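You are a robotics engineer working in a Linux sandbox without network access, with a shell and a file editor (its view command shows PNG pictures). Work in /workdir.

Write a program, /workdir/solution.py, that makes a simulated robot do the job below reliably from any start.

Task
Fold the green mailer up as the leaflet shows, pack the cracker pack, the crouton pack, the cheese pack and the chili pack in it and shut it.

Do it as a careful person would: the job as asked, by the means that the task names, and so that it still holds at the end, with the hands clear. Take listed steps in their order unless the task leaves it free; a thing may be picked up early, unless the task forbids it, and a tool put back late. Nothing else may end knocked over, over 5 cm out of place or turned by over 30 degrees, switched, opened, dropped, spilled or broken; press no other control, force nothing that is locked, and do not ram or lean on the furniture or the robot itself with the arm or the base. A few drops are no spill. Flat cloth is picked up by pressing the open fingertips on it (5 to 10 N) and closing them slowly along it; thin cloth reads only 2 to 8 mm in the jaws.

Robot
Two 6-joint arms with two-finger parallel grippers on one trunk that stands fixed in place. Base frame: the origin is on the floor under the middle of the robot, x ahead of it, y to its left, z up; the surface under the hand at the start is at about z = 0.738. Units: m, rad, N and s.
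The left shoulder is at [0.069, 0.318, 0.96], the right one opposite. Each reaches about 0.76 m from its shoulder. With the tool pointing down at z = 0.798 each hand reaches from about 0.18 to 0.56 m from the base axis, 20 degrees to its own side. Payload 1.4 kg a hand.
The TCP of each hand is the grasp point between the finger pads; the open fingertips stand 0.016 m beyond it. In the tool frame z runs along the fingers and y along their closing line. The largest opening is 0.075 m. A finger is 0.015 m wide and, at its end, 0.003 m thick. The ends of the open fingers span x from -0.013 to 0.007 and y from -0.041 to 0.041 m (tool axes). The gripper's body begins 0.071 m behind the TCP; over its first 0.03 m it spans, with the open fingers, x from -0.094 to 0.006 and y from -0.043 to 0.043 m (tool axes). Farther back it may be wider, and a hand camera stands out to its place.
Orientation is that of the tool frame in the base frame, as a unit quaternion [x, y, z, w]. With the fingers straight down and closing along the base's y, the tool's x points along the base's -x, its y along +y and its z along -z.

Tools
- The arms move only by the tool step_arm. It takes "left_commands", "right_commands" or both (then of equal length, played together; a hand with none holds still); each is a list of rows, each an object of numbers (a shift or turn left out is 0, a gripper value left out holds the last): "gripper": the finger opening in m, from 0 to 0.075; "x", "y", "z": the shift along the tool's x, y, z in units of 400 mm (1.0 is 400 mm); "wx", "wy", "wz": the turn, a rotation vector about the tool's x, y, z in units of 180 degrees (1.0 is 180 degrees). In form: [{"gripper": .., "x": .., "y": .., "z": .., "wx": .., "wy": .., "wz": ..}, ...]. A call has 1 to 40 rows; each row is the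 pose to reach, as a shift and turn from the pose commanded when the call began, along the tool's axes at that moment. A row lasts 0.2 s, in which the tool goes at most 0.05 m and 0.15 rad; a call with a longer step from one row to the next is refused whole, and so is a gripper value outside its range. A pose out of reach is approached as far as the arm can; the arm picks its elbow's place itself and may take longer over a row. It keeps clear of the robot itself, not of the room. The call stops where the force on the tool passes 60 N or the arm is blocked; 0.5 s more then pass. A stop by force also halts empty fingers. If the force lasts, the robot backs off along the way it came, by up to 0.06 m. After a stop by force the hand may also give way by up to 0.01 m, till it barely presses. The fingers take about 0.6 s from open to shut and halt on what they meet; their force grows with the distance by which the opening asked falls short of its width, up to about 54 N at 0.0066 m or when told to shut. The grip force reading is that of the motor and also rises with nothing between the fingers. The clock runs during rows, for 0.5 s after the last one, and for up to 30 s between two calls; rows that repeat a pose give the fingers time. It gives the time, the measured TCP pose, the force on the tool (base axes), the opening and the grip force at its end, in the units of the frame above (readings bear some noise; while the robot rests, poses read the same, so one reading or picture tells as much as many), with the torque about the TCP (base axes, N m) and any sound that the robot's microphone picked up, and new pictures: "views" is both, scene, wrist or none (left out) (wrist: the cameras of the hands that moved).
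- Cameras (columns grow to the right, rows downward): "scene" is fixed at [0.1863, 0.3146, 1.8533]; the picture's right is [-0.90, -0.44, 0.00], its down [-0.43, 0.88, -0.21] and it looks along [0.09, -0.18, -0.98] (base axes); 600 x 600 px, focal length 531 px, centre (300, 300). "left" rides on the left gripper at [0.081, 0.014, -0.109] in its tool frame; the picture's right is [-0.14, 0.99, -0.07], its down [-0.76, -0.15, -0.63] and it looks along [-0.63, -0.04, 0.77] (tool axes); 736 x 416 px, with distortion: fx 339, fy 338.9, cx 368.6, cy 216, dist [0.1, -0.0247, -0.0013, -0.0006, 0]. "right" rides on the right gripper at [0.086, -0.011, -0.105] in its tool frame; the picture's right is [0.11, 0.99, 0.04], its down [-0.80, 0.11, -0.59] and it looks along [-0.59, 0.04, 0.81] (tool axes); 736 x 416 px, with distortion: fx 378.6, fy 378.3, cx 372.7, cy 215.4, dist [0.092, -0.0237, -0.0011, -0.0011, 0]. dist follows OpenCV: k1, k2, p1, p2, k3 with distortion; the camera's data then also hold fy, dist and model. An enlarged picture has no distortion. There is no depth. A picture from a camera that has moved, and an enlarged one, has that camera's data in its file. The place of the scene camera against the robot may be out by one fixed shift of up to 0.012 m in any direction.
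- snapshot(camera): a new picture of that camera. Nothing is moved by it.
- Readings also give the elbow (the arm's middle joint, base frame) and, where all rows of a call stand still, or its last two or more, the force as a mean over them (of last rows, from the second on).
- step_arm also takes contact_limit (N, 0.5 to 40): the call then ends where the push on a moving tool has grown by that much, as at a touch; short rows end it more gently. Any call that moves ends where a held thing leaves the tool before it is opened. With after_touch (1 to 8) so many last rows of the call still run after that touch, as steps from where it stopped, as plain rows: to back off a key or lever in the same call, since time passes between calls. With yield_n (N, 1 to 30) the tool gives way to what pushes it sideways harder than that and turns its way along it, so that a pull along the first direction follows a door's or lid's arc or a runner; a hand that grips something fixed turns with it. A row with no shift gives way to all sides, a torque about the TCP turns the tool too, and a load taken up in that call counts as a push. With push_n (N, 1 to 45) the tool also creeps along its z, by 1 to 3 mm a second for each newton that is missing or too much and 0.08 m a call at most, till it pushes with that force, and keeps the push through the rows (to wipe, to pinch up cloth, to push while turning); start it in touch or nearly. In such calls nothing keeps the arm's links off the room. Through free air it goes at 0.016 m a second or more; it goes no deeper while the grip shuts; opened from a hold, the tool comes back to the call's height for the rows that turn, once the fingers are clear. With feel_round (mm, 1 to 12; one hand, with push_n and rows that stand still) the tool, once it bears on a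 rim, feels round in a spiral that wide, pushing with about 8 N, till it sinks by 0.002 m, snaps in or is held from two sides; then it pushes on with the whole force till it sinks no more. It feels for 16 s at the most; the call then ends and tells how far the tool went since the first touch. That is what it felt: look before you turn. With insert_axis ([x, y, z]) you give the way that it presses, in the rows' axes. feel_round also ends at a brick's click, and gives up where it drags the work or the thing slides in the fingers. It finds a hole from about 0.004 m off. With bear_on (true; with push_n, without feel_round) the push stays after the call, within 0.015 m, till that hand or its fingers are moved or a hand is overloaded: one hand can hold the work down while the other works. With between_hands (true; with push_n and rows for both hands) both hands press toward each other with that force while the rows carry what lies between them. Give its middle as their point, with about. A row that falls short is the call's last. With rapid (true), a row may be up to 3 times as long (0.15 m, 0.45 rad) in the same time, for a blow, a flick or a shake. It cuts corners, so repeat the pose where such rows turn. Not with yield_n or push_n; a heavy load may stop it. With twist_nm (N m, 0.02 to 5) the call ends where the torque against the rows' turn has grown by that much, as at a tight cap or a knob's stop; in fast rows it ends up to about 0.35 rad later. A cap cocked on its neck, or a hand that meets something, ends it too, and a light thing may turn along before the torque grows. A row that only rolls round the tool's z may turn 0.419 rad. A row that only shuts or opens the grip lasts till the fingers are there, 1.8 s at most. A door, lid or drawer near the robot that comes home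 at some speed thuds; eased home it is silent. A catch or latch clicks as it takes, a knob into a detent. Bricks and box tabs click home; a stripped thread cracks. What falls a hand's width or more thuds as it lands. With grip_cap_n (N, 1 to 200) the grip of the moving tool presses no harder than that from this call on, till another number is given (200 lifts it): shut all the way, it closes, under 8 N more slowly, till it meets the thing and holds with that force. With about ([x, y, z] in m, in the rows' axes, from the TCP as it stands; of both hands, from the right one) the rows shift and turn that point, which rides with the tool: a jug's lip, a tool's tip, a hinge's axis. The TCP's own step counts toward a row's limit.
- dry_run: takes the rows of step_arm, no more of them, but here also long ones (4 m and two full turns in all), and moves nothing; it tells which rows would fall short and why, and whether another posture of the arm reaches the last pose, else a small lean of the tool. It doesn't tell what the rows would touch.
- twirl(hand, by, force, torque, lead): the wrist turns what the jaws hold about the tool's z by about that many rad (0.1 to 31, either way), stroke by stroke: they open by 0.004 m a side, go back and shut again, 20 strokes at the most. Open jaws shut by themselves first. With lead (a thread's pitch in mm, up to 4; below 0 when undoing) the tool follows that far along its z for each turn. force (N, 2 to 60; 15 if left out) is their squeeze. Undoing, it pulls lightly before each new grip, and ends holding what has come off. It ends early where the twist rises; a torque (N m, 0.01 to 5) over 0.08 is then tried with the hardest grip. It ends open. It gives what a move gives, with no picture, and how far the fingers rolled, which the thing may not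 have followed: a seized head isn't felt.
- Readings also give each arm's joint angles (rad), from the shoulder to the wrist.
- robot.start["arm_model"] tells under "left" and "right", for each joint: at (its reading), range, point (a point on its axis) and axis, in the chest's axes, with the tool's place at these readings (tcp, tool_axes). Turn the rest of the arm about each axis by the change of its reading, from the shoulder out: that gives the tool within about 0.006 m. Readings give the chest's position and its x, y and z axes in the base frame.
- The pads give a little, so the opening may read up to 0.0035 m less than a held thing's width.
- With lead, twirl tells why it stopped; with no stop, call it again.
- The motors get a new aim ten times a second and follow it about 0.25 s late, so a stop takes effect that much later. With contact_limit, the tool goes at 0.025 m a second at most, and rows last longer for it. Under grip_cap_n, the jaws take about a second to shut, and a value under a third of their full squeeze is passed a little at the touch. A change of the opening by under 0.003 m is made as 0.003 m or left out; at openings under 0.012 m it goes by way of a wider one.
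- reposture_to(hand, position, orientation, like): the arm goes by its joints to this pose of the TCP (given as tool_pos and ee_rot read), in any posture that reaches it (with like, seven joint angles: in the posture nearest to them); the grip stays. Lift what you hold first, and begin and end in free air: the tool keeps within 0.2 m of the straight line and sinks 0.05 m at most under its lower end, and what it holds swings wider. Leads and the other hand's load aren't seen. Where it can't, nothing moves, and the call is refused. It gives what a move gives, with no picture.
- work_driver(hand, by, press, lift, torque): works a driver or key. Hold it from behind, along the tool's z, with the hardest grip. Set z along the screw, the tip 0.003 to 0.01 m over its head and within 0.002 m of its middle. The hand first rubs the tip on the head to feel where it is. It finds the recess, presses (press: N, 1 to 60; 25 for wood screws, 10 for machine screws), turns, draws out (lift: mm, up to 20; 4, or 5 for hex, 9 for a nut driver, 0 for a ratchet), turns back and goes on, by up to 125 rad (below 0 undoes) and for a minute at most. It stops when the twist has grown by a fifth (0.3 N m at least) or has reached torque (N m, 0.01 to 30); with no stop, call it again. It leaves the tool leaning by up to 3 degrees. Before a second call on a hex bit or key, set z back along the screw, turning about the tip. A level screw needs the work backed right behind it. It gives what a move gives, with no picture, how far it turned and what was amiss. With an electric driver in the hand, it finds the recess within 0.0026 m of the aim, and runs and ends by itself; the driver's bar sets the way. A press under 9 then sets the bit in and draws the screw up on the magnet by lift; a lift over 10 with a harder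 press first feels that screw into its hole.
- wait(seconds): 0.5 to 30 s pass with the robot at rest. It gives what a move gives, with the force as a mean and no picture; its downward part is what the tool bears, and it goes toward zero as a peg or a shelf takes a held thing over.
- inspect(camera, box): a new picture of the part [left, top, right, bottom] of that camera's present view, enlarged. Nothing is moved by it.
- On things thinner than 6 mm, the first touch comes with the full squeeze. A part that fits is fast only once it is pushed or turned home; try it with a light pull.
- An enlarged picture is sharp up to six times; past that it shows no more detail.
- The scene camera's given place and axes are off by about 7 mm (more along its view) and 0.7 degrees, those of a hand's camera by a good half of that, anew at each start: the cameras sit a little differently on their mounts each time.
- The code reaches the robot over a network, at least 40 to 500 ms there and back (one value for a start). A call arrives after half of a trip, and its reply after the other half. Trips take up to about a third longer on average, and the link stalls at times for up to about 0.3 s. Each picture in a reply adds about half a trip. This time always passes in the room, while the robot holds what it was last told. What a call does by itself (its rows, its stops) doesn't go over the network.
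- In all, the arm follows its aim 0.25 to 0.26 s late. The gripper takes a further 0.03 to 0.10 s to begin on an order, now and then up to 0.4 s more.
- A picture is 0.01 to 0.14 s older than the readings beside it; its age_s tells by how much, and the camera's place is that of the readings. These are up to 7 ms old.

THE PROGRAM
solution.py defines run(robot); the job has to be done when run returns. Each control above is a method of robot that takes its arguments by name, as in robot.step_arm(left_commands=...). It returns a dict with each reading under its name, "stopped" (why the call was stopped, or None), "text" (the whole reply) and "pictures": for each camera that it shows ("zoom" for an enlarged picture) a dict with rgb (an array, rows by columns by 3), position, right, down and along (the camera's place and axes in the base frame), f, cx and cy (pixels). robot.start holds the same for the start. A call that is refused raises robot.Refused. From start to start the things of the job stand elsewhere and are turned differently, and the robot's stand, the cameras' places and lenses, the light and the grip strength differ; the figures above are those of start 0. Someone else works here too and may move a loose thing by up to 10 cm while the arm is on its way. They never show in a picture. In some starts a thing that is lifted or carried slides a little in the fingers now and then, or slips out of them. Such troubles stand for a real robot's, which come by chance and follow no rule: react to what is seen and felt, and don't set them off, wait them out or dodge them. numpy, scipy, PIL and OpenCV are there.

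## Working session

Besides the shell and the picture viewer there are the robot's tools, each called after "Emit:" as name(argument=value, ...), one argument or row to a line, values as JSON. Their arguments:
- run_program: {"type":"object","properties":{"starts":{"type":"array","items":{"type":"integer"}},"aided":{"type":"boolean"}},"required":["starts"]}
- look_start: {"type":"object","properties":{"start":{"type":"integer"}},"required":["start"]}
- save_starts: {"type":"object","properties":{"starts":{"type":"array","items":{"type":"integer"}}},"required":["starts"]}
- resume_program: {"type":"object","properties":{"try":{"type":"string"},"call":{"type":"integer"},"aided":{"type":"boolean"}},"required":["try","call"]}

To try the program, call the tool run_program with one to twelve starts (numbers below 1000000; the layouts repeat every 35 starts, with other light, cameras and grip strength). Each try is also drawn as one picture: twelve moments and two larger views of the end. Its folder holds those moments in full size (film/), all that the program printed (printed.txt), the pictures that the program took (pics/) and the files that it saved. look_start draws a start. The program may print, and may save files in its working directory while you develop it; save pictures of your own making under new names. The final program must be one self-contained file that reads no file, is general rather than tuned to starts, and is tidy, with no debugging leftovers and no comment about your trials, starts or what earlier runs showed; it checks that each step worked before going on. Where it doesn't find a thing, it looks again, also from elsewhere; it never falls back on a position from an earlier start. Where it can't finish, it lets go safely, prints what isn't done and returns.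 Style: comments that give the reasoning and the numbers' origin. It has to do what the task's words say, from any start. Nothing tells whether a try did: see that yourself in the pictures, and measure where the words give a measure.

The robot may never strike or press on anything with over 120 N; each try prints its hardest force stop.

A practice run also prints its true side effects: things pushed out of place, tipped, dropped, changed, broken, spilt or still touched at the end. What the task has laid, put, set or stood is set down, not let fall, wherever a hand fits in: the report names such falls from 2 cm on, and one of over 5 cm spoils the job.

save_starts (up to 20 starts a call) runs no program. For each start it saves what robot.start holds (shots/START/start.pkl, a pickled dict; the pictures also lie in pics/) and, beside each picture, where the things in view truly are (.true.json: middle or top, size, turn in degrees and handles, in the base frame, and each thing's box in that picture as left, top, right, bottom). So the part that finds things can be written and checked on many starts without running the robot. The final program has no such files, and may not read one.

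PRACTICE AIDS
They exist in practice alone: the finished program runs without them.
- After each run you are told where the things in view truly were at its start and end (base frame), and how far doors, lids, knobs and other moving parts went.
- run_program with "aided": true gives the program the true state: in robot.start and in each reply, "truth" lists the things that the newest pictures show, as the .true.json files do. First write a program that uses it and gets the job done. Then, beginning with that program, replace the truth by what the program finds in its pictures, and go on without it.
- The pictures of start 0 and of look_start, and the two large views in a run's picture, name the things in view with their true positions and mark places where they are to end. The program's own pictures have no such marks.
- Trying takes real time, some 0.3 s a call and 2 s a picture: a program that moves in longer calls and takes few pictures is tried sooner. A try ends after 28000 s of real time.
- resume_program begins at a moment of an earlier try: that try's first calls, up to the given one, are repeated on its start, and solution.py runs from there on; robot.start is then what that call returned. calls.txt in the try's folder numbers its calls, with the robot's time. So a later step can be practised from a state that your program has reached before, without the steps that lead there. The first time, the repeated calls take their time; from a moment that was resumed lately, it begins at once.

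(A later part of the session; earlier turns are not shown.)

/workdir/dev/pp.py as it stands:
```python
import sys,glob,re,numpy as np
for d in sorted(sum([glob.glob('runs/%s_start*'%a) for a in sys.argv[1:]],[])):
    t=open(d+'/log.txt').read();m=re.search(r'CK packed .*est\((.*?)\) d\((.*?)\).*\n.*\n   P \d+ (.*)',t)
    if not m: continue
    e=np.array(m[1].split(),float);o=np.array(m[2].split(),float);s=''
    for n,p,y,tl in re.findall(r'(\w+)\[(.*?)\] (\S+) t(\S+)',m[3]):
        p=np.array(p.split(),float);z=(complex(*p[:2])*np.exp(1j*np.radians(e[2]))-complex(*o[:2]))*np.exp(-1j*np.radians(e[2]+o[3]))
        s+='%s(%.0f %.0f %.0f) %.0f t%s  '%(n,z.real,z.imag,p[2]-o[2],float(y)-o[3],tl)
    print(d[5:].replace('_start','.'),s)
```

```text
truly, at the start (base frame, m): green mailer middle [0.409, -0.003, 0.748], turned -145.0 degrees; cracker pack middle [0.459, 0.279, 0.756], turned -115.0 degrees; green mailer inside top [0.412, -0.006, 0.75], turned -145.0 degrees; crouton pack middle [0.389, -0.349, 0.756], turned 139.0 degrees; cheese pack middle [0.233, -0.315, 0.755], turned -144.0 degrees; chili pack middle [0.659, 0.294, 0.754], turned 107.0 degrees; green mailer front wall middle [0.355, 0.076, 0.748], turned to 0.0 degrees (shut 90.0, open 0.0); green mailer right outer wall middle [0.298, -0.079, 0.748], turned to 0.0 degrees (shut 90.0, open 0.0); green mailer right wall top middle [0.27, -0.099, 0.748], turned to 0.0 degrees (shut 90.0, open 0.0); green mailer right back ear middle [0.357, -0.153, 0.748], turned to 0.0 degrees (shut 90.0, open 0.0); green mailer right inner wall middle [0.241, -0.119, 0.748], turned to 0.0 degrees (shut 90.0, open 0.0); green mailer right front ear middle [0.25, 0.002, 0.748], turned to -0.0 degrees (shut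 90.0, open 0.0); green mailer left front ear middle [0.462, 0.148, 0.748], turned to -0.0 degrees (shut 90.0, open 0.0); green mailer right lid wing middle [0.423, -0.225, 0.748], turned to 0.0 degrees (shut 90.0, open 0.0); green mailer back wall middle [0.464, -0.082, 0.748], turned to -0.0 degrees (shut 90.0, open 0.0); green mailer left outer wall middle [0.521, 0.074, 0.748], turned to 0.0 degrees (shut 90.0, open 0.0)
truly, at the end (base frame, m): green mailer middle [0.468, -0.003, 0.748], turned -90.0 degrees; cracker pack middle [0.488, 0.048, 0.759], turned 98.0 degrees; green mailer inside top [0.472, -0.003, 0.75], turned -90.0 degrees; crouton pack middle [0.494, -0.04, 0.759], turned -88.0 degrees; cheese pack middle [0.433, -0.041, 0.758], turned -85.0 degrees; chili pack middle [0.435, 0.035, 0.757], turned 92.0 degrees; green mailer right lid wing middle [0.484, -0.099, 0.86], turned to 78.7 degrees (shut 90.0, open 0.0); green mailer left lid wing middle [0.483, 0.094, 0.86], turned to 78.9 degrees (shut 90.0, open 0.0); green mailer tuck flap middle [0.468, -0.003, 0.95], turned to -0.1 degrees (shut 90.0, open 0.0); green mailer right wall top middle [0.469, -0.103, 0.811], turned to 91.5 degrees (shut 90.0, open 0.0); green mailer left wall top middle [0.468, 0.097, 0.811], turned to 91.8 degrees (shut 90.0, open 0.0); green mailer right outer wall middle [0.469, -0.106, 0.78], turned to 89.6 degrees (shut 90.0, open 0.0); green mailer right inner wall middle [0.469, -0.099, 0.78], turned to 87.8 degrees (shut 90.0, open 0.0); green mailer left outer wall middle [0.468, 0.101, 0.78], turned to 89.6 degrees (shut 90.0, open 0.0); green mailer left inner wall middle [0.468, 0.094, 0.78], turned to 87.5 degrees (shut 90.0, open 0.0); green mailer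 front wall middle [0.404, -0.003, 0.779], turned to 89.4 degrees (shut 90.0, open 0.0)
truly, parts that move: green mailer front wall turns from 90 (shut) to 0 (open) degrees: 0 at the start, 0 to 135.1 on the way, 89.4 at the end; green mailer right outer wall turns from 90 (shut) to 0 (open) degrees: 0 at the start, 0 to 90.4 on the way, 89.6 at the end; green mailer right wall top turns from 90 (shut) to 0 (open) degrees: 0 at the start, 0 to 98.4 on the way, 91.5 at the end; green mailer right back ear turns from 90 (shut) to 0 (open) degrees: 0 at the start, 0 to 154.1 on the way, 89.6 at the end; green mailer right inner wall turns from 90 (shut) to 0 (open) degrees: 0 at the start, 0 to 109.1 on the way, 87.8 at the end; green mailer right front ear turns from 90 (shut) to 0 (open) degrees: -0 at the start, -1.5 to 161.9 on the way, 89.6 at the end; green mailer left front ear turns from 90 (shut) to 0 (open) degrees: -0 at the start, -1.5 to 163.3 on the way, 89.6 at the end; green mailer right lid wing turns from 90 (shut) to 0 (open) degrees: 0 at the start, 0 to 100.4 on the way, 78.7 at the end

start 80: the program ran to its end; ended at 1386 s after 759 calls; force stops 0; side effects: none; picture: runs/088_start80/film.png
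truly, at the start (base frame, m): green mailer middle [0.348, -0.015, 0.739], turned -67.0 degrees; cracker pack middle [0.349, 0.312, 0.746], turned -150.0 degrees; green mailer inside top [0.352, -0.013, 0.74], turned -67.0 degrees; crouton pack middle [0.571, -0.16, 0.746], turned 153.0 degrees; cheese pack middle [0.519, 0.344, 0.746], turned 127.0 degrees; chili pack middle [0.295, -0.275, 0.745], turned -155.0 degrees; green mailer right front ear middle [0.311, -0.17, 0.739], turned to -0.0 degrees (shut 90.0, open 0.0); green mailer right outer wall middle [0.401, -0.139, 0.739], turned to 0.0 degrees (shut 90.0, open 0.0); green mailer right wall top middle [0.414, -0.171, 0.739], turned to 0.0 degrees (shut 90.0, open 0.0); green mailer left inner wall middle [0.268, 0.173, 0.739], turned to 0.0 degrees (shut 90.0, open 0.0); green mailer right inner wall middle [0.427, -0.203, 0.739], turned to 0.0 degrees (shut 90.0, open 0.0); green mailer left back ear middle [0.385, 0.141, 0.739], turned to 0.0 degrees (shut 90.0, open 0.0); green mailer left wall top middle [0.282, 0.142, 0.739], turned to 0.0 degrees (shut 90.0, open 0.0); green mailer left outer wall middle [0.295, 0.11, 0.739], turned to 0.0 degrees (shut 90.0, open 0.0); green mailer right back ear middle [0.485, -0.096, 0.739], turned to 0.0 degrees (shut 90.0, open 0.0); green mailer left lid wing middle [0.479, 0.166, 0.739], turned to 0.0 degrees (shut 90.0, open 0.0)
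truly, at the end (base frame, m): green mailer middle [0.45, 0.008, 0.739], turned -90.0 degrees; green mailer right wall top middle [0.45, -0.092, 0.802], turned to 90.9 degrees (shut 90.0, open 0.0); green mailer left wall top middle [0.451, 0.108, 0.802], turned to 86.6 degrees (shut 90.0, open 0.0); green mailer right lid wing middle [0.451, -0.084, 0.776], turned to 88.8 degrees (shut 90.0, open 0.0); green mailer right outer wall middle [0.45, -0.095, 0.771], turned to 89.6 degrees (shut 90.0, open 0.0); green mailer right inner wall middle [0.45, -0.088, 0.771], turned to 88.7 degrees (shut 90.0, open 0.0); green mailer left lid wing middle [0.451, 0.1, 0.776], turned to 89.0 degrees (shut 90.0, open 0.0); green mailer left outer wall middle [0.451, 0.112, 0.771], turned to 89.6 degrees (shut 90.0, open 0.0); green mailer left inner wall middle [0.451, 0.104, 0.771], turned to 92.8 degrees (shut 90.0, open 0.0); green mailer front wall middle [0.386, 0.008, 0.77], turned to 89.2 degrees (shut 90.0, open 0.0); green mailer tuck flap middle [0.389, 0.008, 0.769], turned to 88.1 degrees (shut 90.0, open 0.0); green mailer lid middle [0.451, 0.008, 0.8], turned to 91.4 degrees (shut 90.0, open 0.0); green mailer back wall middle [0.514, 0.008, 0.771], turned to 90.7 degrees (shut 90.0, open 0.0)
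truly, parts that move: green mailer right front ear turns from 90 (shut) to 0 (open) degrees: -0 at the start, -0.3 to 161.4 on the way, 89.6 at the end; green mailer right outer wall turns from 90 (shut) to 0 (open) degrees: 0 at the start, 0 to 90.4 on the way, 89.6 at the end; green mailer right wall top turns from 90 (shut) to 0 (open) degrees: 0 at the start, 0 to 98.3 on the way, 90.9 at the end; green mailer left inner wall turns from 90 (shut) to 0 (open) degrees: 0 at the start, 0 to 111.5 on the way, 92.8 at the end; green mailer right inner wall turns from 90 (shut) to 0 (open) degrees: 0 at the start, 0 to 111.7 on the way, 88.7 at the end; green mailer left back ear turns from 90 (shut) to 0 (open) degrees: 0 at the start, 0 to 153.5 on the way, 89.6 at the end; green mailer left wall top turns from 90 (shut) to 0 (open) degrees: 0 at the start, 0 to 87.5 on the way, 86.6 at the end; green mailer left outer wall turns from 90 (shut) to 0 (open) degrees: 0 at the start, 0 to 91.6 on the way, 89.6 at the end

start 82: the program ran to its end; ended at 1381 s after 772 calls; force stops 0; side effects: none; picture: runs/088_start82/film.png
truly, at the start (base frame, m): green mailer middle [0.404, 0.084, 0.74], turned -120.0 degrees; cracker pack middle [0.663, 0.166, 0.748], turned 172.0 degrees; green mailer inside top [0.407, 0.082, 0.742], turned -120.0 degrees; crouton pack middle [0.521, 0.398, 0.748], turned -82.0 degrees; cheese pack middle [0.423, -0.224, 0.748], turned 139.0 degrees; chili pack middle [0.326, -0.251, 0.747], turned 127.0 degrees; green mailer front wall middle [0.321, 0.132, 0.74], turned to 0.0 degrees (shut 90.0, open 0.0); green mailer left front ear middle [0.386, 0.243, 0.74], turned to -0.0 degrees (shut 90.0, open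 0.0); green mailer right inner wall middle [0.302, -0.093, 0.74], turned to 0.0 degrees (shut 90.0, open 0.0); green mailer right wall top middle [0.319, -0.063, 0.74], turned to 0.0 degrees (shut 90.0, open 0.0); green mailer right outer wall middle [0.336, -0.033, 0.74], turned to 0.0 degrees (shut 90.0, open 0.0); green mailer left outer wall middle [0.471, 0.201, 0.74], turned to 0.0 degrees (shut 90.0, open 0.0); green mailer right back ear middle [0.421, -0.074, 0.74], turned to 0.0 degrees (shut 90.0, open 0.0); green mailer left wall top middle [0.488, 0.232, 0.74], turned to 0.0 degrees (shut 90.0, open 0.0); green mailer right front ear middle [0.258, 0.019, 0.74], turned to -0.0 degrees (shut 90.0, open 0.0); green mailer left inner wall middle [0.505, 0.261, 0.74], turned to 0.0 degrees (shut 90.0, open 0.0)
truly, at the end (base frame, m): green mailer middle [0.443, -0.025, 0.74], turned -94.0 degrees; green mailer right wall top middle [0.436, -0.125, 0.803], turned to 93.3 degrees (shut 90.0, open 0.0); green mailer right lid wing middle [0.437, -0.117, 0.778], turned to 89.0 degrees (shut 90.0, open 0.0); green mailer left wall top middle [0.451, 0.075, 0.803], turned to 90.3 degrees (shut 90.0, open 0.0); green mailer right outer wall middle [0.436, -0.128, 0.772], turned to 89.6 degrees (shut 90.0, open 0.0); green mailer right inner wall middle [0.436, -0.121, 0.772], turned to 86.0 degrees (shut 90.0, open 0.0); green mailer front wall middle [0.379, -0.02, 0.772], turned to 89.3 degrees (shut 90.0, open 0.0); green mailer tuck flap middle [0.382, -0.02, 0.771], turned to 88.1 degrees (shut 90.0, open 0.0); green mailer left lid wing middle [0.45, 0.068, 0.778], turned to 89.0 degrees (shut 90.0, open 0.0); green mailer left outer wall middle [0.451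, 0.079, 0.772], turned to 89.6 degrees (shut 90.0, open 0.0); green mailer left inner wall middle [0.45, 0.072, 0.772], turned to 89.1 degrees (shut 90.0, open 0.0); green mailer lid middle [0.444, -0.025, 0.801], turned to 91.5 degrees (shut 90.0, open 0.0); green mailer back wall middle [0.507, -0.029, 0.772], turned to 90.6 degrees (shut 90.0, open 0.0)
truly, parts that move: green mailer front wall turns from 90 (shut) to 0 (open) degrees: 0 at the start, 0 to 134.6 on the way, 89.3 at the end; green mailer left front ear turns from 90 (shut) to 0 (open) degrees: -0 at the start, -0.9 to 159.6 on the way, 89.6 at the end; green mailer right inner wall turns from 90 (shut) to 0 (open) degrees: 0 at the start, 0 to 109.8 on the way, 86 at the end; green mailer right wall top turns from 90 (shut) to 0 (open) degrees: 0 at the start, 0 to 99 on the way, 93.3 at the end; green mailer right outer wall turns from 90 (shut) to 0 (open) degrees: 0 at the start, 0 to 90.4 on the way, 89.6 at the end; green mailer left outer wall turns from 90 (shut) to 0 (open) degrees: 0 at the start, 0 to 90.4 on the way, 89.6 at the end; green mailer right back ear turns from 90 (shut) to 0 (open) degrees: 0 at the start, 0 to 155.2 on the way, 89.6 at the end; green mailer left wall top turns from 90 (shut) to 0 (open) degrees: 0 at the start, 0 to 98.6 on the way, 90.3 at the end

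start 83: the program ran to its end; ended at 1610 s after 838 calls; force stops 0; side effects: none; picture: runs/088_start83/film.png
truly, at the start (base frame, m): green mailer middle [0.461, 0.229, 0.748], turned -83.0 degrees; cracker pack middle [0.492, 0.532, 0.757], turned -97.0 degrees; green mailer inside top [0.465, 0.23, 0.75], turned -83.0 degrees; crouton pack middle [0.641, 0.445, 0.757], turned -77.0 degrees; cheese pack middle [0.466, -0.107, 0.756], turned -176.0 degrees; chili pack middle [0.653, -0.073, 0.755], turned 27.0 degrees; green mailer left front ear middle [0.352, 0.346, 0.748], turned to -0.0 degrees (shut 90.0, open 0.0); green mailer front wall middle [0.366, 0.218, 0.748], turned to 0.0 degrees (shut 90.0, open 0.0); green mailer right front ear middle [0.382, 0.09, 0.748], turned to -0.0 degrees (shut 90.0, open 0.0); green mailer left outer wall middle [0.445, 0.363, 0.748], turned to 0.0 degrees (shut 90.0, open 0.0); green mailer left wall top middle [0.441, 0.398, 0.748], turned to 0.0 degrees (shut 90.0, open 0.0); green mailer right inner wall middle [0.485, 0.026, 0.748], turned to 0.0 degrees (shut 90.0, open 0.0); green mailer right wall top middle [0.481, 0.061, 0.748], turned to 0.0 degrees (shut 90.0, open 0.0); green mailer right outer wall middle [0.477, 0.095, 0.748], turned to 0.0 degrees (shut 90.0, open 0.0); green mailer left inner wall middle [0.437, 0.432, 0.748], turned to 0.0 degrees (shut 90.0, open 0.0); green mailer left back ear middle [0.539, 0.368, 0.748], turned to 0.0 degrees (shut 90.0, open 0.0)
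truly, at the end (base frame, m): green mailer middle [0.444, -0.005, 0.748], turned -94.0 degrees; green mailer right wall top middle [0.438, -0.105, 0.811], turned to 90.9 degrees (shut 90.0, open 0.0); green mailer right lid wing middle [0.438, -0.098, 0.786], turned to 89.0 degrees (shut 90.0, open 0.0); green mailer right outer wall middle [0.438, -0.109, 0.78], turned to 89.6 degrees (shut 90.0, open 0.0); green mailer right inner wall middle [0.438, -0.101, 0.78], turned to 88.5 degrees (shut 90.0, open 0.0); green mailer left wall top middle [0.451, 0.095, 0.812], turned to 90.2 degrees (shut 90.0, open 0.0); green mailer front wall middle [0.38, -0.001, 0.78], turned to 89.4 degrees (shut 90.0, open 0.0); green mailer tuck flap middle [0.383, -0.001, 0.779], turned to 88.3 degrees (shut 90.0, open 0.0); green mailer lid middle [0.445, -0.005, 0.809], turned to 91.3 degrees (shut 90.0, open 0.0); green mailer left lid wing middle [0.451, 0.087, 0.786], turned to 89.0 degrees (shut 90.0, open 0.0); green mailer left outer wall middle [0.451, 0.098, 0.78], turned to 89.6 degrees (shut 90.0, open 0.0); green mailer left inner wall middle [0.451, 0.091, 0.78], turned to 89.2 degrees (shut 90.0, open 0.0); green mailer back wall middle [0.508, -0.01, 0.78], turned to 90.9 degrees (shut 90.0, open 0.0)
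truly, parts that move: green mailer left front ear turns from 90 (shut) to 0 (open) degrees: -0 at the start, -3.1 to 162.4 on the way, 89.6 at the end; green mailer front wall turns from 90 (shut) to 0 (open) degrees: 0 at the start, 0 to 136 on the way, 89.4 at the end; green mailer right front ear turns from 90 (shut) to 0 (open) degrees: -0 at the start, -3.1 to 161.9 on the way, 89.6 at the end; green mailer left outer wall turns from 90 (shut) to 0 (open) degrees: 0 at the start, 0 to 90.4 on the way, 89.6 at the end; green mailer left wall top turns from 90 (shut) to 0 (open) degrees: 0 at the start, 0 to 99.1 on the way, 90.2 at the end; green mailer right inner wall turns from 90 (shut) to 0 (open) degrees: 0 at the start, 0 to 107.7 on the way, 88.5 at the end; green mailer right wall top turns from 90 (shut) to 0 (open) degrees: 0 at the start, 0 to 98.5 on the way, 90.9 at the end; green mailer right outer wall turns from 90 (shut) to 0 (open) degrees: 0 at the start, 0 to 90.4 on the way, 89.6 at the end

start 87: the program ran to its end; ended at 979 s after 488 calls; force stops 0; side effects: tb chili on the floor; tb box is still touched; picture: runs/088_start87/film.png
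truly, at the start (base frame, m): green mailer middle [0.529, 0.104, 0.742], turned 45.0 degrees; cracker pack middle [0.594, -0.132, 0.749], turned -91.0 degrees; green mailer inside top [0.526, 0.107, 0.744], turned 45.0 degrees; crouton pack middle [0.719, 0.445, 0.749], turned 31.0 degrees; cheese pack middle [0.433, -0.239, 0.749], turned -99.0 degrees; chili pack middle [0.591, 0.413, 0.749], turned 70.0 degrees; green mailer left lid wing middle [0.312, 0.156, 0.742], turned to 0.0 degrees (shut 90.0, open 0.0); green mailer lid middle [0.394, 0.238, 0.742], turned to -0.0 degrees (shut 90.0, open 0.0); green mailer tuck flap middle [0.33, 0.301, 0.742], turned to -0.0 degrees (shut 90.0, open 0.0); green mailer left back ear middle [0.371, 0.079, 0.742], turned to 0.0 degrees (shut 90.0, open 0.0); green mailer back wall middle [0.461, 0.171, 0.742], turned to -0.0 degrees (shut 90.0, open 0.0); green mailer left inner wall middle [0.385, -0.041, 0.742], turned to 0.0 degrees (shut 90.0, open 0.0); green mailer left wall top middle [0.409, -0.016, 0.742], turned to 0.0 degrees (shut 90.0, open 0.0); green mailer right lid wing middle [0.475, 0.32, 0.742], turned to 0.0 degrees (shut 90.0, open 0.0); green mailer left outer wall middle [0.434, 0.008, 0.742], turned to 0.0 degrees (shut 90.0, open 0.0); green mailer right back ear middle [0.552, 0.262, 0.742], turned to 0.0 degrees (shut 90.0, open 0.0)
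truly, at the end (base frame, m): green mailer middle [0.532, 0.004, 0.742], turned -109.0 degrees; cracker pack middle [0.409, -0.363, 0.749], turned 169.0 degrees; green mailer inside top [0.536, 0.003, 0.744], turned -109.0 degrees; crouton pack middle [0.719, 0.445, 0.749], turned 31.0 degrees; cheese pack middle [0.504, -0.411, 0.749], turned 165.0 degrees; green mailer front wall middle [0.445, 0.035, 0.755], turned to 25.2 degrees (shut 90.0, open 0.0); green mailer right outer wall middle [0.488, -0.123, 0.742], turned to 0.0 degrees (shut 90.0, open 0.0); green mailer back wall middle [0.623, -0.028, 0.742], turned to -0.0 degrees (shut 90.0, open 0.0); green mailer right front ear middle [0.404, -0.087, 0.755], turned to 0.2 degrees (shut 90.0, open 0.0); green mailer right back ear middle [0.589, -0.121, 0.771], turned to 91.7 degrees (shut 90.0, open 0.0); green mailer left outer wall middle [0.577, 0.131, 0.742], turned to 0.0 degrees (shut 90.0, open 0.0); green mailer right wall top middle [0.476, -0.156, 0.742], turned to -0.0 degrees (shut 90.0, open 0.0); green mailer left front ear middle [0.489, 0.156, 0.755], turned to 0.0 degrees (shut 90.0, open 0.0); green mailer left back ear middle [0.654, 0.067, 0.771], turned to 90.1 degrees (shut 90.0, open 0.0); green mailer left wall top middle [0.589, 0.164, 0.742], turned to 0.0 degrees (shut 90.0, open 0.0); green mailer right inner wall middle [0.465, -0.189, 0.742], turned to -0.0 degrees (shut 90.0, open 0.0)
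truly, parts that move: green mailer left lid wing turns from 90 (shut) to 0 (open) degrees: 0 at the start, 0 to 0 on the way, 0 at the end; green mailer lid turns from 90 (shut) to 0 (open) degrees: -0 at the start, -0.3 to 0.2 on the way, 0 at the end; green mailer tuck flap turns from 90 (shut) to 0 (open) degrees: -0 at the start, -0 to -0 on the way, 0 at the end; green mailer left back ear turns from 90 (shut) to 0 (open) degrees: 0 at the start, -4.1 to 158.2 on the way, 90.1 at the end; green mailer back wall turns from 90 (shut) to 0 (open) degrees: -0 at the start, -0.1 to 1 on the way, -0 at the end; green mailer left inner wall turns from 90 (shut) to 0 (open) degrees: 0 at the start, 0 to 0 on the way, -0 at the end; green mailer left wall top turns from 90 (shut) to 0 (open) degrees: 0 at the start, 0 to 0 on the way, 0 at the end; green mailer right lid wing turns from 90 (shut) to 0 (open) degrees: 0 at the start, 0 to 0.1 on the way, 0 at the end
```

Emit:
resume_program(
  try="087_start43",
  call=720,
  aided=true,
)

```text
start 43: the program ran to its end; ended at 1557 s after 126 calls; force stops 1, the hardest at 60 N; side effects: none; picture: runs/089_start43/film.png
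truly, at the start (base frame, m): green mailer middle [0.374, 0.178, 0.75], turned -50.0 degrees; cracker pack middle [0.361, -0.101, 0.757], turned 89.0 degrees; green mailer inside top [0.377, 0.18, 0.751], turned -50.0 degrees; crouton pack middle [0.461, 0.555, 0.757], turned -126.0 degrees; cheese pack middle [0.566, 0.522, 0.757], turned -176.0 degrees; chili pack middle [0.421, -0.282, 0.757], turned 89.0 degrees; green mailer left inner wall middle [0.243, 0.334, 0.75], turned to 0.0 degrees (shut 90.0, open 0.0); green mailer left wall top middle [0.265, 0.308, 0.75], turned to 0.0 degrees (shut 90.0, open 0.0); green mailer left outer wall middle [0.287, 0.281, 0.75], turned to 0.0 degrees (shut 90.0, open 0.0); green mailer left back ear middle [0.363, 0.337, 0.75], turned to 0.0 degrees (shut 90.0, open 0.0); green mailer front wall middle [0.301, 0.116, 0.75], turned to 0.0 degrees (shut 90.0, open 0.0); green mailer right front ear middle [0.384, 0.018, 0.75], turned to -0.0 degrees (shut 90.0, open 0.0); green mailer left front ear middle [0.219, 0.216, 0.75], turned to -0.0 degrees (shut 90.0, open 0.0); green mailer left lid wing middle [0.446, 0.389, 0.75], turned to 0.0 degrees (shut 90.0, open 0.0); green mailer back wall middle [0.447, 0.239, 0.75], turned to -0.0 degrees (shut 90.0, open 0.0); green mailer right outer wall middle [0.461, 0.074, 0.75], turned to 0.0 degrees (shut 90.0, open 0.0)
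truly, at the end (base frame, m): green mailer middle [0.464, -0.003, 0.75], turned -131.0 degrees; green mailer right wall top middle [0.399, -0.079, 0.813], turned to 94.6 degrees (shut 90.0, open 0.0); green mailer right outer wall middle [0.397, -0.082, 0.782], turned to 89.6 degrees (shut 90.0, open 0.0); green mailer right lid wing middle [0.404, -0.073, 0.787], turned to 88.3 degrees (shut 90.0, open 0.0); green mailer right inner wall middle [0.401, -0.076, 0.781], turned to 85.5 degrees (shut 90.0, open 0.0); green mailer front wall middle [0.415, 0.039, 0.781], turned to 89.4 degrees (shut 90.0, open 0.0); green mailer tuck flap middle [0.418, 0.037, 0.78], turned to 88.4 degrees (shut 90.0, open 0.0); green mailer lid middle [0.465, -0.003, 0.81], turned to 91.2 degrees (shut 90.0, open 0.0); green mailer left wall top middle [0.529, 0.073, 0.813], turned to 90.6 degrees (shut 90.0, open 0.0); green mailer left lid wing middle [0.525, 0.067, 0.787], turned to 89.0 degrees (shut 90.0, open 0.0); green mailer back wall middle [0.513, -0.044, 0.781], turned to 90.9 degrees (shut 90.0, open 0.0); green mailer left inner wall middle [0.527, 0.07, 0.782], turned to 88.7 degrees (shut 90.0, open 0.0); green mailer left outer wall middle [0.532, 0.076, 0.782], turned to 89.6 degrees (shut 90.0, open 0.0)
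truly, parts that move: green mailer left inner wall turns from 90 (shut) to 0 (open) degrees: 0 at the start, 0 to 109.1 on the way, 88.7 at the end; green mailer left wall top turns from 90 (shut) to 0 (open) degrees: 0 at the start, 0 to 99 on the way, 90.6 at the end; green mailer left outer wall turns from 90 (shut) to 0 (open) degrees: 0 at the start, 0 to 90.4 on the way, 89.6 at the end; green mailer left back ear turns from 90 (shut) to 0 (open) degrees: 0 at the start, 0 to 156.6 on the way, 89.6 at the end; green mailer front wall turns from 90 (shut) to 0 (open) degrees: 0 at the start, 0 to 134.8 on the way, 89.4 at the end; green mailer right front ear turns from 90 (shut) to 0 (open) degrees: -0 at the start, -1 to 163.6 on the way, 89.6 at the end; green mailer left front ear turns from 90 (shut) to 0 (open) degrees: -0 at the start, -1 to 162.8 on the way, 89.6 at the end; green mailer left lid wing turns from 90 (shut) to 0 (open) degrees: 0 at the start, -0.4 to 96.9 on the way, 89 at the end
```

```bash
cd /workdir; rm -rf tmp/src_088; cp -r src tmp/src_088; python3 dev/pp.py 088; for s in 70 72 75 87; do echo "== $s"; tail -n 4 runs/088_start$s/log.txt | cut -c1-200; cat runs/088_start$s/printed.txt | tail -3| cut -c1-200; done; echo; sed -n '1,/CK laid/p' runs/088_start70/log.txt | grep -v calibrate | cut -c1-150 | tail -n 40
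```

```text
088.42 che(-43 34 12) 2 t0  chi(37 -23 10) 1 t0  cra(-38 -21 12) -1 t0  cro(45 34 12) -1 t0  
088.46 che(34 -24 12) 1 t0  chi(-38 -21 11) -2 t0  cra(-42 33 11) -0 t0  cro(41 32 11) -2 t0  
088.50 che(34 -24 12) 1 t0  chi(-52 -17 11) -4 t0  cra(41 34 12) -2 t0  cro(-39 32 12) 1 t0  
088.73 che(36 -23 12) 0 t0  chi(-39 -21 11) 1 t0  cra(-39 34 13) 1 t0  cro(42 33 13) 0 t0  
088.75 che(36 -22 11) -0 t0  chi(-36 -21 10) -1 t0  cra(-46 31 12) 2 t0  cro(40 32 12) -3 t0  
088.80 che(-36 -22 12) 1 t0  chi(37 -16 11) -1 t0  cra(-37 35 12) 1 t0  cro(39 34 12) -0 t0  
088.82 che(-37 -23 12) 0 t0  chi(36 -24 11) 0 t0  cra(39 33 12) 0 t0  cro(-44 32 12) 0 t0  
088.83 che(34 -23 12) 1 t0  chi(-38 -24 12) 2 t0  cra(38 33 14) 1 t0  cro(-46 28 14) 2 t0  
== 70
 #334 let_go:4 l tip[-101 92 31] off[0 0 -1] w25 F[0. -0.1 1.1] d(0 -16 1) bw=6 lbe=90 rbe=89
LOOK 0.4s #339 t=657 est(288.6 139.8 -93.0) d(-12.6 -0.8 -0.7 2.0) tilt0 fw=1/6 bw=6/0 lbe=90/91 rbe=89/90 
TROUBLE the front wall won't come off the table
real 674 cpu 36 MB 308
== 72
 #669 approach:11 l tip[-484 -51 75] off[1 0 -1] w75 F[-0. 0. 0.2] d(4 -8 -0) fw=89 rbe=90 rfe=90 riw=89 rlw=5 row=90 rwt=91
 #671 approach:11 l tip[-478 -31 97] off[0 0 -2] w75 F[-0.1 0.1 -0.1] d(4 -8 -0) fw=89 rbe=90 rfe=90 riw=89 rlw=5 row=90 rwt=91
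TROUBLE a pack won't be picked up
real 1482 cpu 61 MB 319
== 75
 #804 leave_wing:3 r tip[192 -48 152] off[-1 0 0] w20 F[-0.4 3.7 -2. ] d(-6 3 1) fw=89 llw=79 l=23 rbe=90 rfe=90 riw=88 rlw=79 row=90 rwt=92
LOOK 2.2s #807 t=1351 est(464.7 -4.4 -89.6) d(3.3 1.4 -0.1 -0.4) tilt0 fw=?/88 bw=?/88 l=?/27 lfe=90/90 lbe=?/90 low=90/90 lwt=92/90 liw=?/90 llw=79/82 rfe=90/90 rbe=?/90 row=90/90 rwt=92/90 riw=88/90
TROUBLE the lid's wings won't enter the tray
real 1928 cpu 67 MB 339
== 87
 #485 fold_over:24 l tip[-34 -77 20] off[0 -36 -9] w75 F[0. 4.2 -0.2] d(-8 0 1) fw=32 lbe=90 rbe=92
LOOK 0.3s #488 t=978 est(530.1 -3.6 -110.3) d(1.9 7.6 -0.7 1.3) tilt0 fw=25/25 lbe=90/93 rbe=92/93 
TROUBLE the front wall won't stay folded
real 1093 cpu 51 MB 330

 #101 nudge_blank:19 r tip[498 -26 241] off[-1 -1 0] w74 F[0.3 0. -0.2] d(1 -7 -0) 
   > LIMIT 102 left 0 [-59.1  76.1  14.   91.4   0.5  44.2] go
 #106 nudge_blank:20 l tip[243 50 3] off[20 -9 3] w0 F[-3.4 2.3 -5.3] d(1 -7 -0) 
 #111 nudge_blank:19 r tip[498 -24 240] off[-1 0 -1] w74 F[0.2 0. 1. ] d(1 -6 0) 
 #115 nudge_blank:20 l tip[166 96 3] off[17 -7 3] w0 F[-3.4 2.1 -4.9] d(1 -6 0) 
 #120 nudge_blank:19 r tip[500 -23 241] off[-1 0 0] w74 F[0.2 -0.1 -0.4] d(1 -6 0) rbe=1
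   > LIMIT 121 left 0 [-40.8  76.3  14.   91.3   0.3 107.7] go
 #126 nudge_blank:20 l tip[148 206 4] off[12 -7 4] w0 F[-2.5 2.2 -5.4] d(1 -6 0) rbe=1
 #131 approach:11 r tip[389 19 78] off[-1 1 1] w74 F[0.1 0.1 -0.7] d(1 -7 1) 
 #133 pick:25 r tip[395 68 30] off[0 2 1] w74 F[0. 0.3 -1.2] d(1 -7 1) 
 #135 pick:27 r tip[395 66 6] off[0 -1 1] w74 F[0.1 -0. -0. ] d(1 -7 1) 
 #136 clasp:8 r tip[395 66 5] off[0 0 0] w58 F[0. -0.4 1.3] d(1 -7 1) 
 #137 clasp:8 r tip[395 65 4] off[0 -2 -1] w52 F[0. -0.3 1.5] d(1 -7 1) 
 #138 clasp:8 r tip[395 65 4] off[0 -2 -1] w57 F[0.1 -0.3 1.4] d(1 -7 1) 
 #139 clasp:8 r tip[395 65 4] off[0 -2 -1] w50 F[0. -0.2 1.2] d(1 -7 1) 
 #140 clasp:8 r tip[395 65 4] off[0 -2 -1] w56 F[0. -0.1 1. ] d(1 -7 1) 
 #141 clasp:8 r tip[395 65 4] off[0 -2 -1] w50 F[-0. -0.1 0.8] d(1 -7 1) 
 #142 clasp:8 r tip[395 65 4] off[0 -2 -1] w55 F[-0. -0.1 0.7] d(1 -7 1) 
 #143 clasp:8 r tip[395 65 4] off[0 -2 -1] w49 F[0.1 -0.4 1.6] d(1 -7 1) 
 #144 clasp:8 r tip[395 65 4] off[0 -2 -1] w54 F[0.1 -0.3 1.4] d(1 -7 1) 
 #145 clasp:8 r tip[395 65 4] off[0 -2 -1] w48 F[0. -0.1 1. ] d(1 -7 1) 
 #146 clasp:8 r tip[395 65 4] off[0 -2 -1] w53 F[0. -0.1 1. ] d(1 -7 1) 
 #147 clasp:8 r tip[395 65 4] off[0 -2 -1] w47 F[0. -0.1 0.7] d(1 -7 1) 
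 #148 clasp:8 r tip[395 65 4] off[0 -2 -1] w52 F[0. -0.1 0.7] d(1 -7 1) 
 #149 clasp:8 r tip[395 65 4] off[0 -2 -1] w45 F[-0. -0.1 0.8] d(1 -7 1) 
 #150 clasp:8 r tip[395 65 4] off[0 -2 -1] w51 F[-0. -0.1 0.7] d(1 -7 1) 
 #151 clasp:8 r tip[395 65 4] off[0 -2 -1] w45 F[-0. -0.1 0.7] d(1 -7 1) 
 #152 carry:3 r tip[396 63 17] off[1 -3 -3] w45 F[-0.1 -0.7 3.2] d(1 -7 1) 
 #153 carry:3 r tip[430 225 26] off[-1 -1 1] w45 F[0.1 0.2 -0.6] d(1 -7 1) rbe=1
 #154 set_down:6 r tip[431 226 15] off[0 1 2] w45 F[-0. 0.3 -1.1] d(1 -7 1) rbe=1
 #155 set_down:6 r tip[431 226 11] off[-1 1 2] w45 F[0. 0.3 -1. ] d(1 -7 1) rbe=1
 #156 set_down:6 r tip[431 226 7] off[0 0 2] w45 F[0. 0.5 -1.2] d(1 -7 1) rbe=1
 #157 set_down:6 r tip[431 227 5] off[-1 2 4] w45 F[0. 0.5 -1.8] d(1 -7 1) rbe=1
 #158 set_down:6 r tip[431 228 4] off[-1 3 7] w45 F[0. 0.7 -2.6] d(1 -7 1) rbe=1
 #159 set_down:9 r tip[431 228 4] off[-1 3 4] w75 F[0.1 -0. -0.8] d(1 -7 1) rbe=1
 #160 set_down:11 r tip[430 224 28] off[-1 -1 -4] w75 F[0.1 -0.2 0.9] d(1 -7 1) rbe=1
 #161 set_aside:23 r tip[431 224 91] off[-1 -1 -4] w75 F[0. -0.5 1.5] d(1 -7 1) rbe=1
 #165 nudge_blank:19 r tip[500 -27 240] off[-1 0 -1] w75 F[0.1 0. 1.2] d(1 -6 1) rbe=1
 #169 nudge_blank:20 l tip[97 275 5] off[22 -7 5] w0 F[-3.2 3.5 -6.2] d(1 -6 1) rbe=1
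CK laid #201 t=390 est(292.1 144.3 -89.8) d(-6.1 -0.3 -0.7 0.8) tilt0 
```

View /workdir/runs/088_start70/map.png

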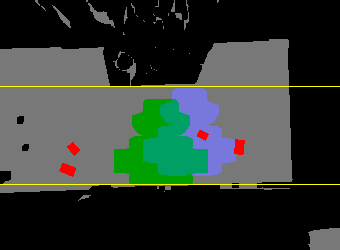

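```bash
cd /workdir && sed -n '1,/CK laid/p' runs/088_start70/log.txt | grep -E 'nudge|LIMIT|CK|>' | cut -c1-150; for s in 42 46 50 72 73 75 80 82 83 87; do echo "== $s"; grep -E 'nudge_blank:20|CK laid' runs/088_start$s/log.txt | sed -E 's/ [a-z]+=.*//; s/nudge_blank:20//; s/w0 //' | cut -c1-100; done; grep -n 'def \|nudge' dev/hook.py
```

```text
CK survey #65 t=129 est(292.4 143.2 -90.0) d(-6.4 -0.2 -1.5 0.0) tilt0 
 #101 nudge_blank:19 r tip[498 -26 241] off[-1 -1 0] w74 F[0.3 0. -0.2] d(1 -7 -0) 
   > LIMIT 102 left 0 [-59.1  76.1  14.   91.4   0.5  44.2] go
 #106 nudge_blank:20 l tip[243 50 3] off[20 -9 3] w0 F[-3.4 2.3 -5.3] d(1 -7 -0) 
 #111 nudge_blank:19 r tip[498 -24 240] off[-1 0 -1] w74 F[0.2 0. 1. ] d(1 -6 0) 
 #115 nudge_blank:20 l tip[166 96 3] off[17 -7 3] w0 F[-3.4 2.1 -4.9] d(1 -6 0) 
 #120 nudge_blank:19 r tip[500 -23 241] off[-1 0 0] w74 F[0.2 -0.1 -0.4] d(1 -6 0) rbe=1
   > LIMIT 121 left 0 [-40.8  76.3  14.   91.3   0.3 107.7] go
 #126 nudge_blank:20 l tip[148 206 4] off[12 -7 4] w0 F[-2.5 2.2 -5.4] d(1 -6 0) rbe=1
 #165 nudge_blank:19 r tip[500 -27 240] off[-1 0 -1] w75 F[0.1 0. 1.2] d(1 -6 1) rbe=1
 #169 nudge_blank:20 l tip[97 275 5] off[22 -7 5] w0 F[-3.2 3.5 -6.2] d(1 -6 1) rbe=1
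CK laid #201 t=390 est(292.1 144.3 -89.8) d(-6.1 -0.3 -0.7 0.8) tilt0 
== 42
 #138  l tip[-62 108 1] off[-13 -4 1] F[3.4 -0.1 -3.3] d(70 -21 -8) 
 #147  l tip[-25 108 2] off[-21 -6 2] F[4.2 -0. -3.3] d(101 -26 -11) 
 #156  l tip[-216 2 0] off[-10 -4 0] F[3.1 0.5 -1.9] d(13 -6 2) 
CK laid #188
== 46
 #145  r tip[29 276 7] off[24 -7 7] F[-5.5 0.9 -5.4] d(-5 -1 1) 
 #156  r tip[77 230 2] off[48 -23 2] F[-7.9 2.2 -4.7] d(-27 -2 12) 
 #164  r tip[242 14 5] off[8 -19 5] F[-0.5 4.3 -2. ] d(3 29 12) 
 #172  l tip[-138 -107 0] off[-9 8 0] F[3.5 -1.3 -2.6] d(14 3 5) 
CK laid #204
== 50
 #130  l tip[-12 -103 1] off[-8 8 1] F[2.5 0.4 -2.6] d(103 44 23) 
 #140  r tip[93 240 3] off[6 3 3] F[-2.1 -0.2 -2.7] d(-18 1 9) 
 #148  r tip[211 -45 3] off[-3 -5 3] F[1.1 1.9 -3.4] d(6 9 3) 
CK laid #180
== 72
 #213  l tip[200 42 2] off[-27 -38 2] F[1.1 7.6 -5. ] d(-12 48 16) 
 #221  l tip[147 4 2] off[-14 -6 2] F[1.1 2.6 -3.4] d(13 97 19) 
 #230  r tip[-109 218 1] off[35 30 1] F[-4. -5.4 -5.5] d(17 -67 12) 
 #239  r tip[-63 294 3] off[4 0 3] F[-1.7 -0.1 -3. ] d(-26 2 23) 
 #249  l tip[-27 -150 1] off[-12 2 1] F[2.7 0.9 -3.3] d(89 10 23) 
 #258  r tip[92 105 3] off[13 -4 3] F[-2.8 0.1 -3.2] d(-53 -10 6) 
 #267  l tip[-65 -122 2] off[-21 25 2] F[5.5 -2.3 -4.1] d(70 10 15) 
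 #276  r tip[147 207 2] off[35 -13 2] F[-6.6 1.8 -5.4] d(3 -4 -0) 
 #286  l tip[-206 37 1] off[0 15 1] F[-0.1 -2.8 -2.2] d(6 -15 4) 
 #294  r tip[212 -30 3] off[-2 -7 3] F[0.4 2. -2.1] d(-2 10 4) 
CK laid #326
== 73
 #163  l tip[-56 69 4] off[-5 3 4] F[2.1 -0.7 -2.4] d(108 -19 -1) 
 #174  r tip[199 -25 -1] off[-2 -3 -1] F[-0.1 -2.1 1.1] d(-13 -24 -17) 
 #185  l tip[-223 62 6] off[1 3 6] F[1.2 0.1 -3.3] d(16 10 -1) 
CK laid #217
== 75
 #132  l tip[-75 -104 3] off[-11 10 3] F[2.4 0.2 -3.8] d(56 24 13) 
 #143  r tip[68 232 2] off[-1 -1 2] F[-1. 0.1 0. ] d(-36 -4 13) 
 #183  r tip[15 240 1] off[6 1 1] F[-2.5 -0.2 -3.8] d(-51 -0 22) 
 #194  l tip[-198 42 4] off[2 19 4] w1 F[0.2 -3. -5.8] d(4 -1 4) 
CK laid #226
== 80
 #163  r tip[106 -113 0] off[9 9 0] F[-3.1 -1.3 -4.1] d(-50 7 -7) 
 #172  l tip[-131 215 5] off[-33 -11 5] F[6. 0.9 -6.1] d(-1 -1 -2) 
 #181  l tip[-154 206 5] off[-40 -19 5] F[6.7 2.3 -5.5] d(-11 -1 2) 
 #192  r tip[112 82 -2] off[3 1 -2] F[-1.6 -0.6 -0.6] d(-61 -15 2) 
 #200  l tip[-191 73 0] off[-12 -16 0] F[3.1 1.5 -3.1] d(32 4 -1) 
 #208  l tip[-209 -42 0] off[2 -3 0] F[-0.6 1.8 -2.7] d(-12 8 -1) 
CK laid #240
== 82
 #159  l tip[-37 -93 2] off[-19 19 2] F[4.9 -1.2 -3.7] d(99 38 17) 
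 #170  r tip[147 198 4] off[49 -28 4] F[-8.4 4.4 -8.5] d(6 -8 -1) 
 #178  l tip[-139 -103 1] off[-11 12 1] F[3.7 -1.9 -2.8] d(23 -5 3) 
 #189  r tip[126 102 1] off[3 -1 1] F[-1.6 -0.1 -1.6] d(-24 -11 2) 
CK laid #221
== 83
 #175  l tip[-112 107 7] off[-18 -1 7] F[4. 0.3 -3.3] d(28 -22 -3) 
 #219  l tip[-18 66 2] off[-10 12 2] F[3.2 -1.2 -3.5] d(133 -53 2) 
CK laid #251
== 87
 #72  r tip[-140 -20 3] off[17 -15 3] F[-1.5 3.2 -1.5] d(-8 79 -16) 
 #117  l tip[-90 135 -10] off[-2 -1 2] F[1.6 0.3 -1.7] d(9 -35 -36)
 #161  l tip[86 160 0] off[-6 0 0] F[-0.1 -1.1 -0.5] d(-34 -129 -12) 
 #199  l tip[68 266 2] off[0 -4 2] F[0.5 -0.2 -1.4] d(12 -6 -10) 
 #209  l tip[-12 233 0] off[-18 -7 0] F[3.3 0.4 -3.1] d(50 -2 -21) 
 #217  r tip[ 5 -102 0] off[1 9 0] F[-0.9 -0.2 -1.5] d(-109 53 -23) 
 #226  l tip[-114 114 0] off[-12 -16 0] F[3. 2.1 -3.7] d(31 8 -6) 
 #235  l tip[-152 100 0] off[-10 -7 0] F[2.5 1.4 -3.7] d(0 4 -0) 
CK laid #267
5:def log(*a): builtins.print(*a,file=_log,flush=True)
9:    def __init__(s,r,n=0):
11:    def take(s,r):
18:    def __getattr__(s,name):
19:        def f(**k):
29:def truth(job,tag=''):
37:def hand(job,side,tag=''):
40:def zoom(job,P=(0,0,40),size=380):
44:def plain(o):
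51:def unplain(o):
59:def check(job,name):
62:def begin(robot,cls):
73:def _m(self,paths,**o):
79:def overlay(thing,views,name):
84:def tablemap(job,goal):
91:def run(robot):
97:def trace(job,zooms=(),size=330,P=(0,0,30)):
100:    def m(self,paths,**o):
115:    def look(self,*a,**k):
120:def push(job,s):
122:def peek(job,side,P,size):
126:def ang(job,*names,z=True):
130:def packs(job,tag=''):
```

```bash
cd /workdir && sed -n '1,/CK laid/p' runs/088_start87/log.txt | grep -vE 'clasp|set_down:6|nudge_blank:19|calibrate|sweep' | sed -E 's/ (bw|fw|l|tf|[lr](be|fe|iw|ow|wt|lw))=[-0-9?\/]*//g' | cut -c1-170 | tail -n 62
```

```text
 #1 survey:2 l tip[-356 -130 241] off[0 3 -1] w75 F[-0.1 -0.3 -0.6] d(-104 129 135) 
 #53 approach:11 l tip[345 152 80] off[1 -3 1] w75 F[1.4 -0.4 -1.1] d(5 4 1) 
 #56 approach:11 l tip[221 153 79] off[2 -3 1] w75 F[1.1 -0.2 -4.2] d(5 4 1) 
 #59 approach:11 r tip[-143 -225 101] off[3 1 1] w75 F[-0.2 -0.3 -0.6] d(5 4 1) 
 #62 approach:11 r tip[-352 -205 76] off[-1 -1 -1] w75 F[-0. 0.2 0.6] d(5 4 1) 
CK survey #65 t=130 est(527.9 97.3 44.3) d(1.1 6.7 -0.7 0.7) tilt0 
REAL survey 125
table yaw -6 edge 338 leaflet 847 goal 465 0 -90 packs [array([724., 437.,  30.,  78.,  50.]), array([595., 406.,  70.,  54.,  39.]), array([ 590., -143.,   88.,   78.,  
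 #72 nudge_blank:20 r tip[-140 -20 3] off[17 -15 3] w0 F[-1.5 3.2 -1.5] d(-8 79 -16) 
 #77 approach:11 l tip[195 143 80] off[-2 -1 3] w75 F[0.3 0.1 -0.6] d(3 6 0) 
 #79 pick:25 l tip[234 179 36] off[1 0 7] w75 F[-1.4 -0.1 3.1] d(3 6 0) 
 #83 pick:27 l tip[234 177 9] off[1 -2 4] w75 F[1. 0.2 -3.1] d(3 6 0) 
 #84 pick:32 l tip[233 176 9] off[0 -2 1] w75 F[0.9 0.3 -2.6] d(3 6 0) 
 #99 carry:3 l tip[233 177 20] off[0 -1 -4] w37 F[0.9 0.2 -2.6] d(3 6 0) 
 #100 carry:3 l tip[155 463 27] off[2 0 2] w37 F[0.2 0.2 -1.3] d(3 6 0) 
   > 105 heard: thud
 #105 set_down:9 l tip[156 463 6] off[3 0 2] w75 F[-0.2 0.1 -0.5] d(3 6 0) 
 #106 set_down:11 l tip[150 462 31] off[-2 -1 -5] w75 F[-0.7 -0.3 2.5] d(3 6 0) 
 #107 set_aside:23 l tip[150 462 91] off[-2 -1 -4] w75 F[-0.9 -0.3 2.8] d(3 6 0) 
 #117 nudge_blank:20 l tip[-90 135 -10] off[-2 -1 2] w0 F[1.6 0.3 -1.7] d(9 -35 -36)
 #122 approach:11 r tip[134 -261 101] off[-1 0 1] w75 F[-1.3 -0.3 2.7] d(1 5 1)
 #124 pick:25 r tip[142 -233 33] off[1 0 4] w75 F[0. 0. 0.] d(1 5 1)
 #128 pick:27 r tip[143 -233 8] off[1 0 3] w75 F[-0.2 -0.1 0.3] d(1 5 1)
 #129 pick:32 r tip[142 -233 8] off[1 0 0] w75 F[-0.4 -0.3 0.9] d(1 5 1)
 #142 carry:3 r tip[139 -234 16] off[-3 -2 -7] w50 F[-0.7 -0.9 2.5] d(1 5 1)
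 #143 carry:3 r tip[-16 -489 24] off[0 1 -1] w50 F[-0.7 -0.2 1.3] d(1 5 1)
 #149 set_down:9 r tip[-9 -488 5] off[8 3 5] w74 F[-0.7 -0.6 -0.3] d(1 5 1)
 #150 set_down:11 r tip[-19 -490 31] off[-2 0 -1] w74 F[-0.1 -0.2 0.3] d(1 5 1)
 #151 set_aside:23 r tip[-18 -490 91] off[-2 0 -4] w74 F[-3.2 0. 4.6] d(1 5 1)
 #161 nudge_blank:20 l tip[86 160 0] off[-6 0 0] w0 F[-0.1 -1.1 -0.5] d(-34 -129 -12) 
 #166 approach:11 r tip[95 -262 78] off[1 -2 1] w74 F[-0. 0.3 -0.6] d(0 6 0) 
 #168 pick:25 r tip[84 -212 32] off[0 1 3] w74 F[0.3 0.2 -1.5] d(0 6 0) 
 #170 pick:27 r tip[83 -213 4] off[-1 0 -1] w74 F[-0.2 -0.2 1. ] d(0 6 0) 
 #181 carry:3 r tip[80 -214 14] off[-3 -2 -6] w44 F[-0.6 -0.5 3.9] d(0 6 0) 
 #182 carry:3 r tip[208 -348 25] off[0 -1 0] w44 F[-0.1 -0. 0.1] d(0 6 0) 
 #188 set_down:9 r tip[210 -347 3] off[2 0 3] w75 F[0.4 -0. -1.1] d(0 6 0) 
 #189 set_down:11 r tip[206 -348 28] off[-2 0 -4] w75 F[-0.1 -0. 0.8] d(0 6 0) 
 #190 set_aside:23 r tip[204 -347 92] off[-4 1 -3] w75 F[-0.3 -0.2 1.6] d(0 6 0) 
 #199 nudge_blank:20 l tip[68 266 2] off[0 -4 2] w0 F[0.5 -0.2 -1.4] d(12 -6 -10) 
 #209 nudge_blank:20 l tip[-12 233 0] off[-18 -7 0] w0 F[3.3 0.4 -3.1] d(50 -2 -21) 
 #217 nudge_blank:20 r tip[ 5 -102 0] off[1 9 0] w0 F[-0.9 -0.2 -1.5] d(-109 53 -23) 
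 #226 nudge_blank:20 l tip[-114 114 0] off[-12 -16 0] w0 F[3. 2.1 -3.7] d(31 8 -6) 
 #235 nudge_blank:20 l tip[-152 100 0] off[-10 -7 0] w0 F[2.5 1.4 -3.7] d(0 4 -0) 
CK laid #267 t=532 est(466.5 1.1 -87.5) d(1.5 6.9 -0.7 1.5) tilt0 
```

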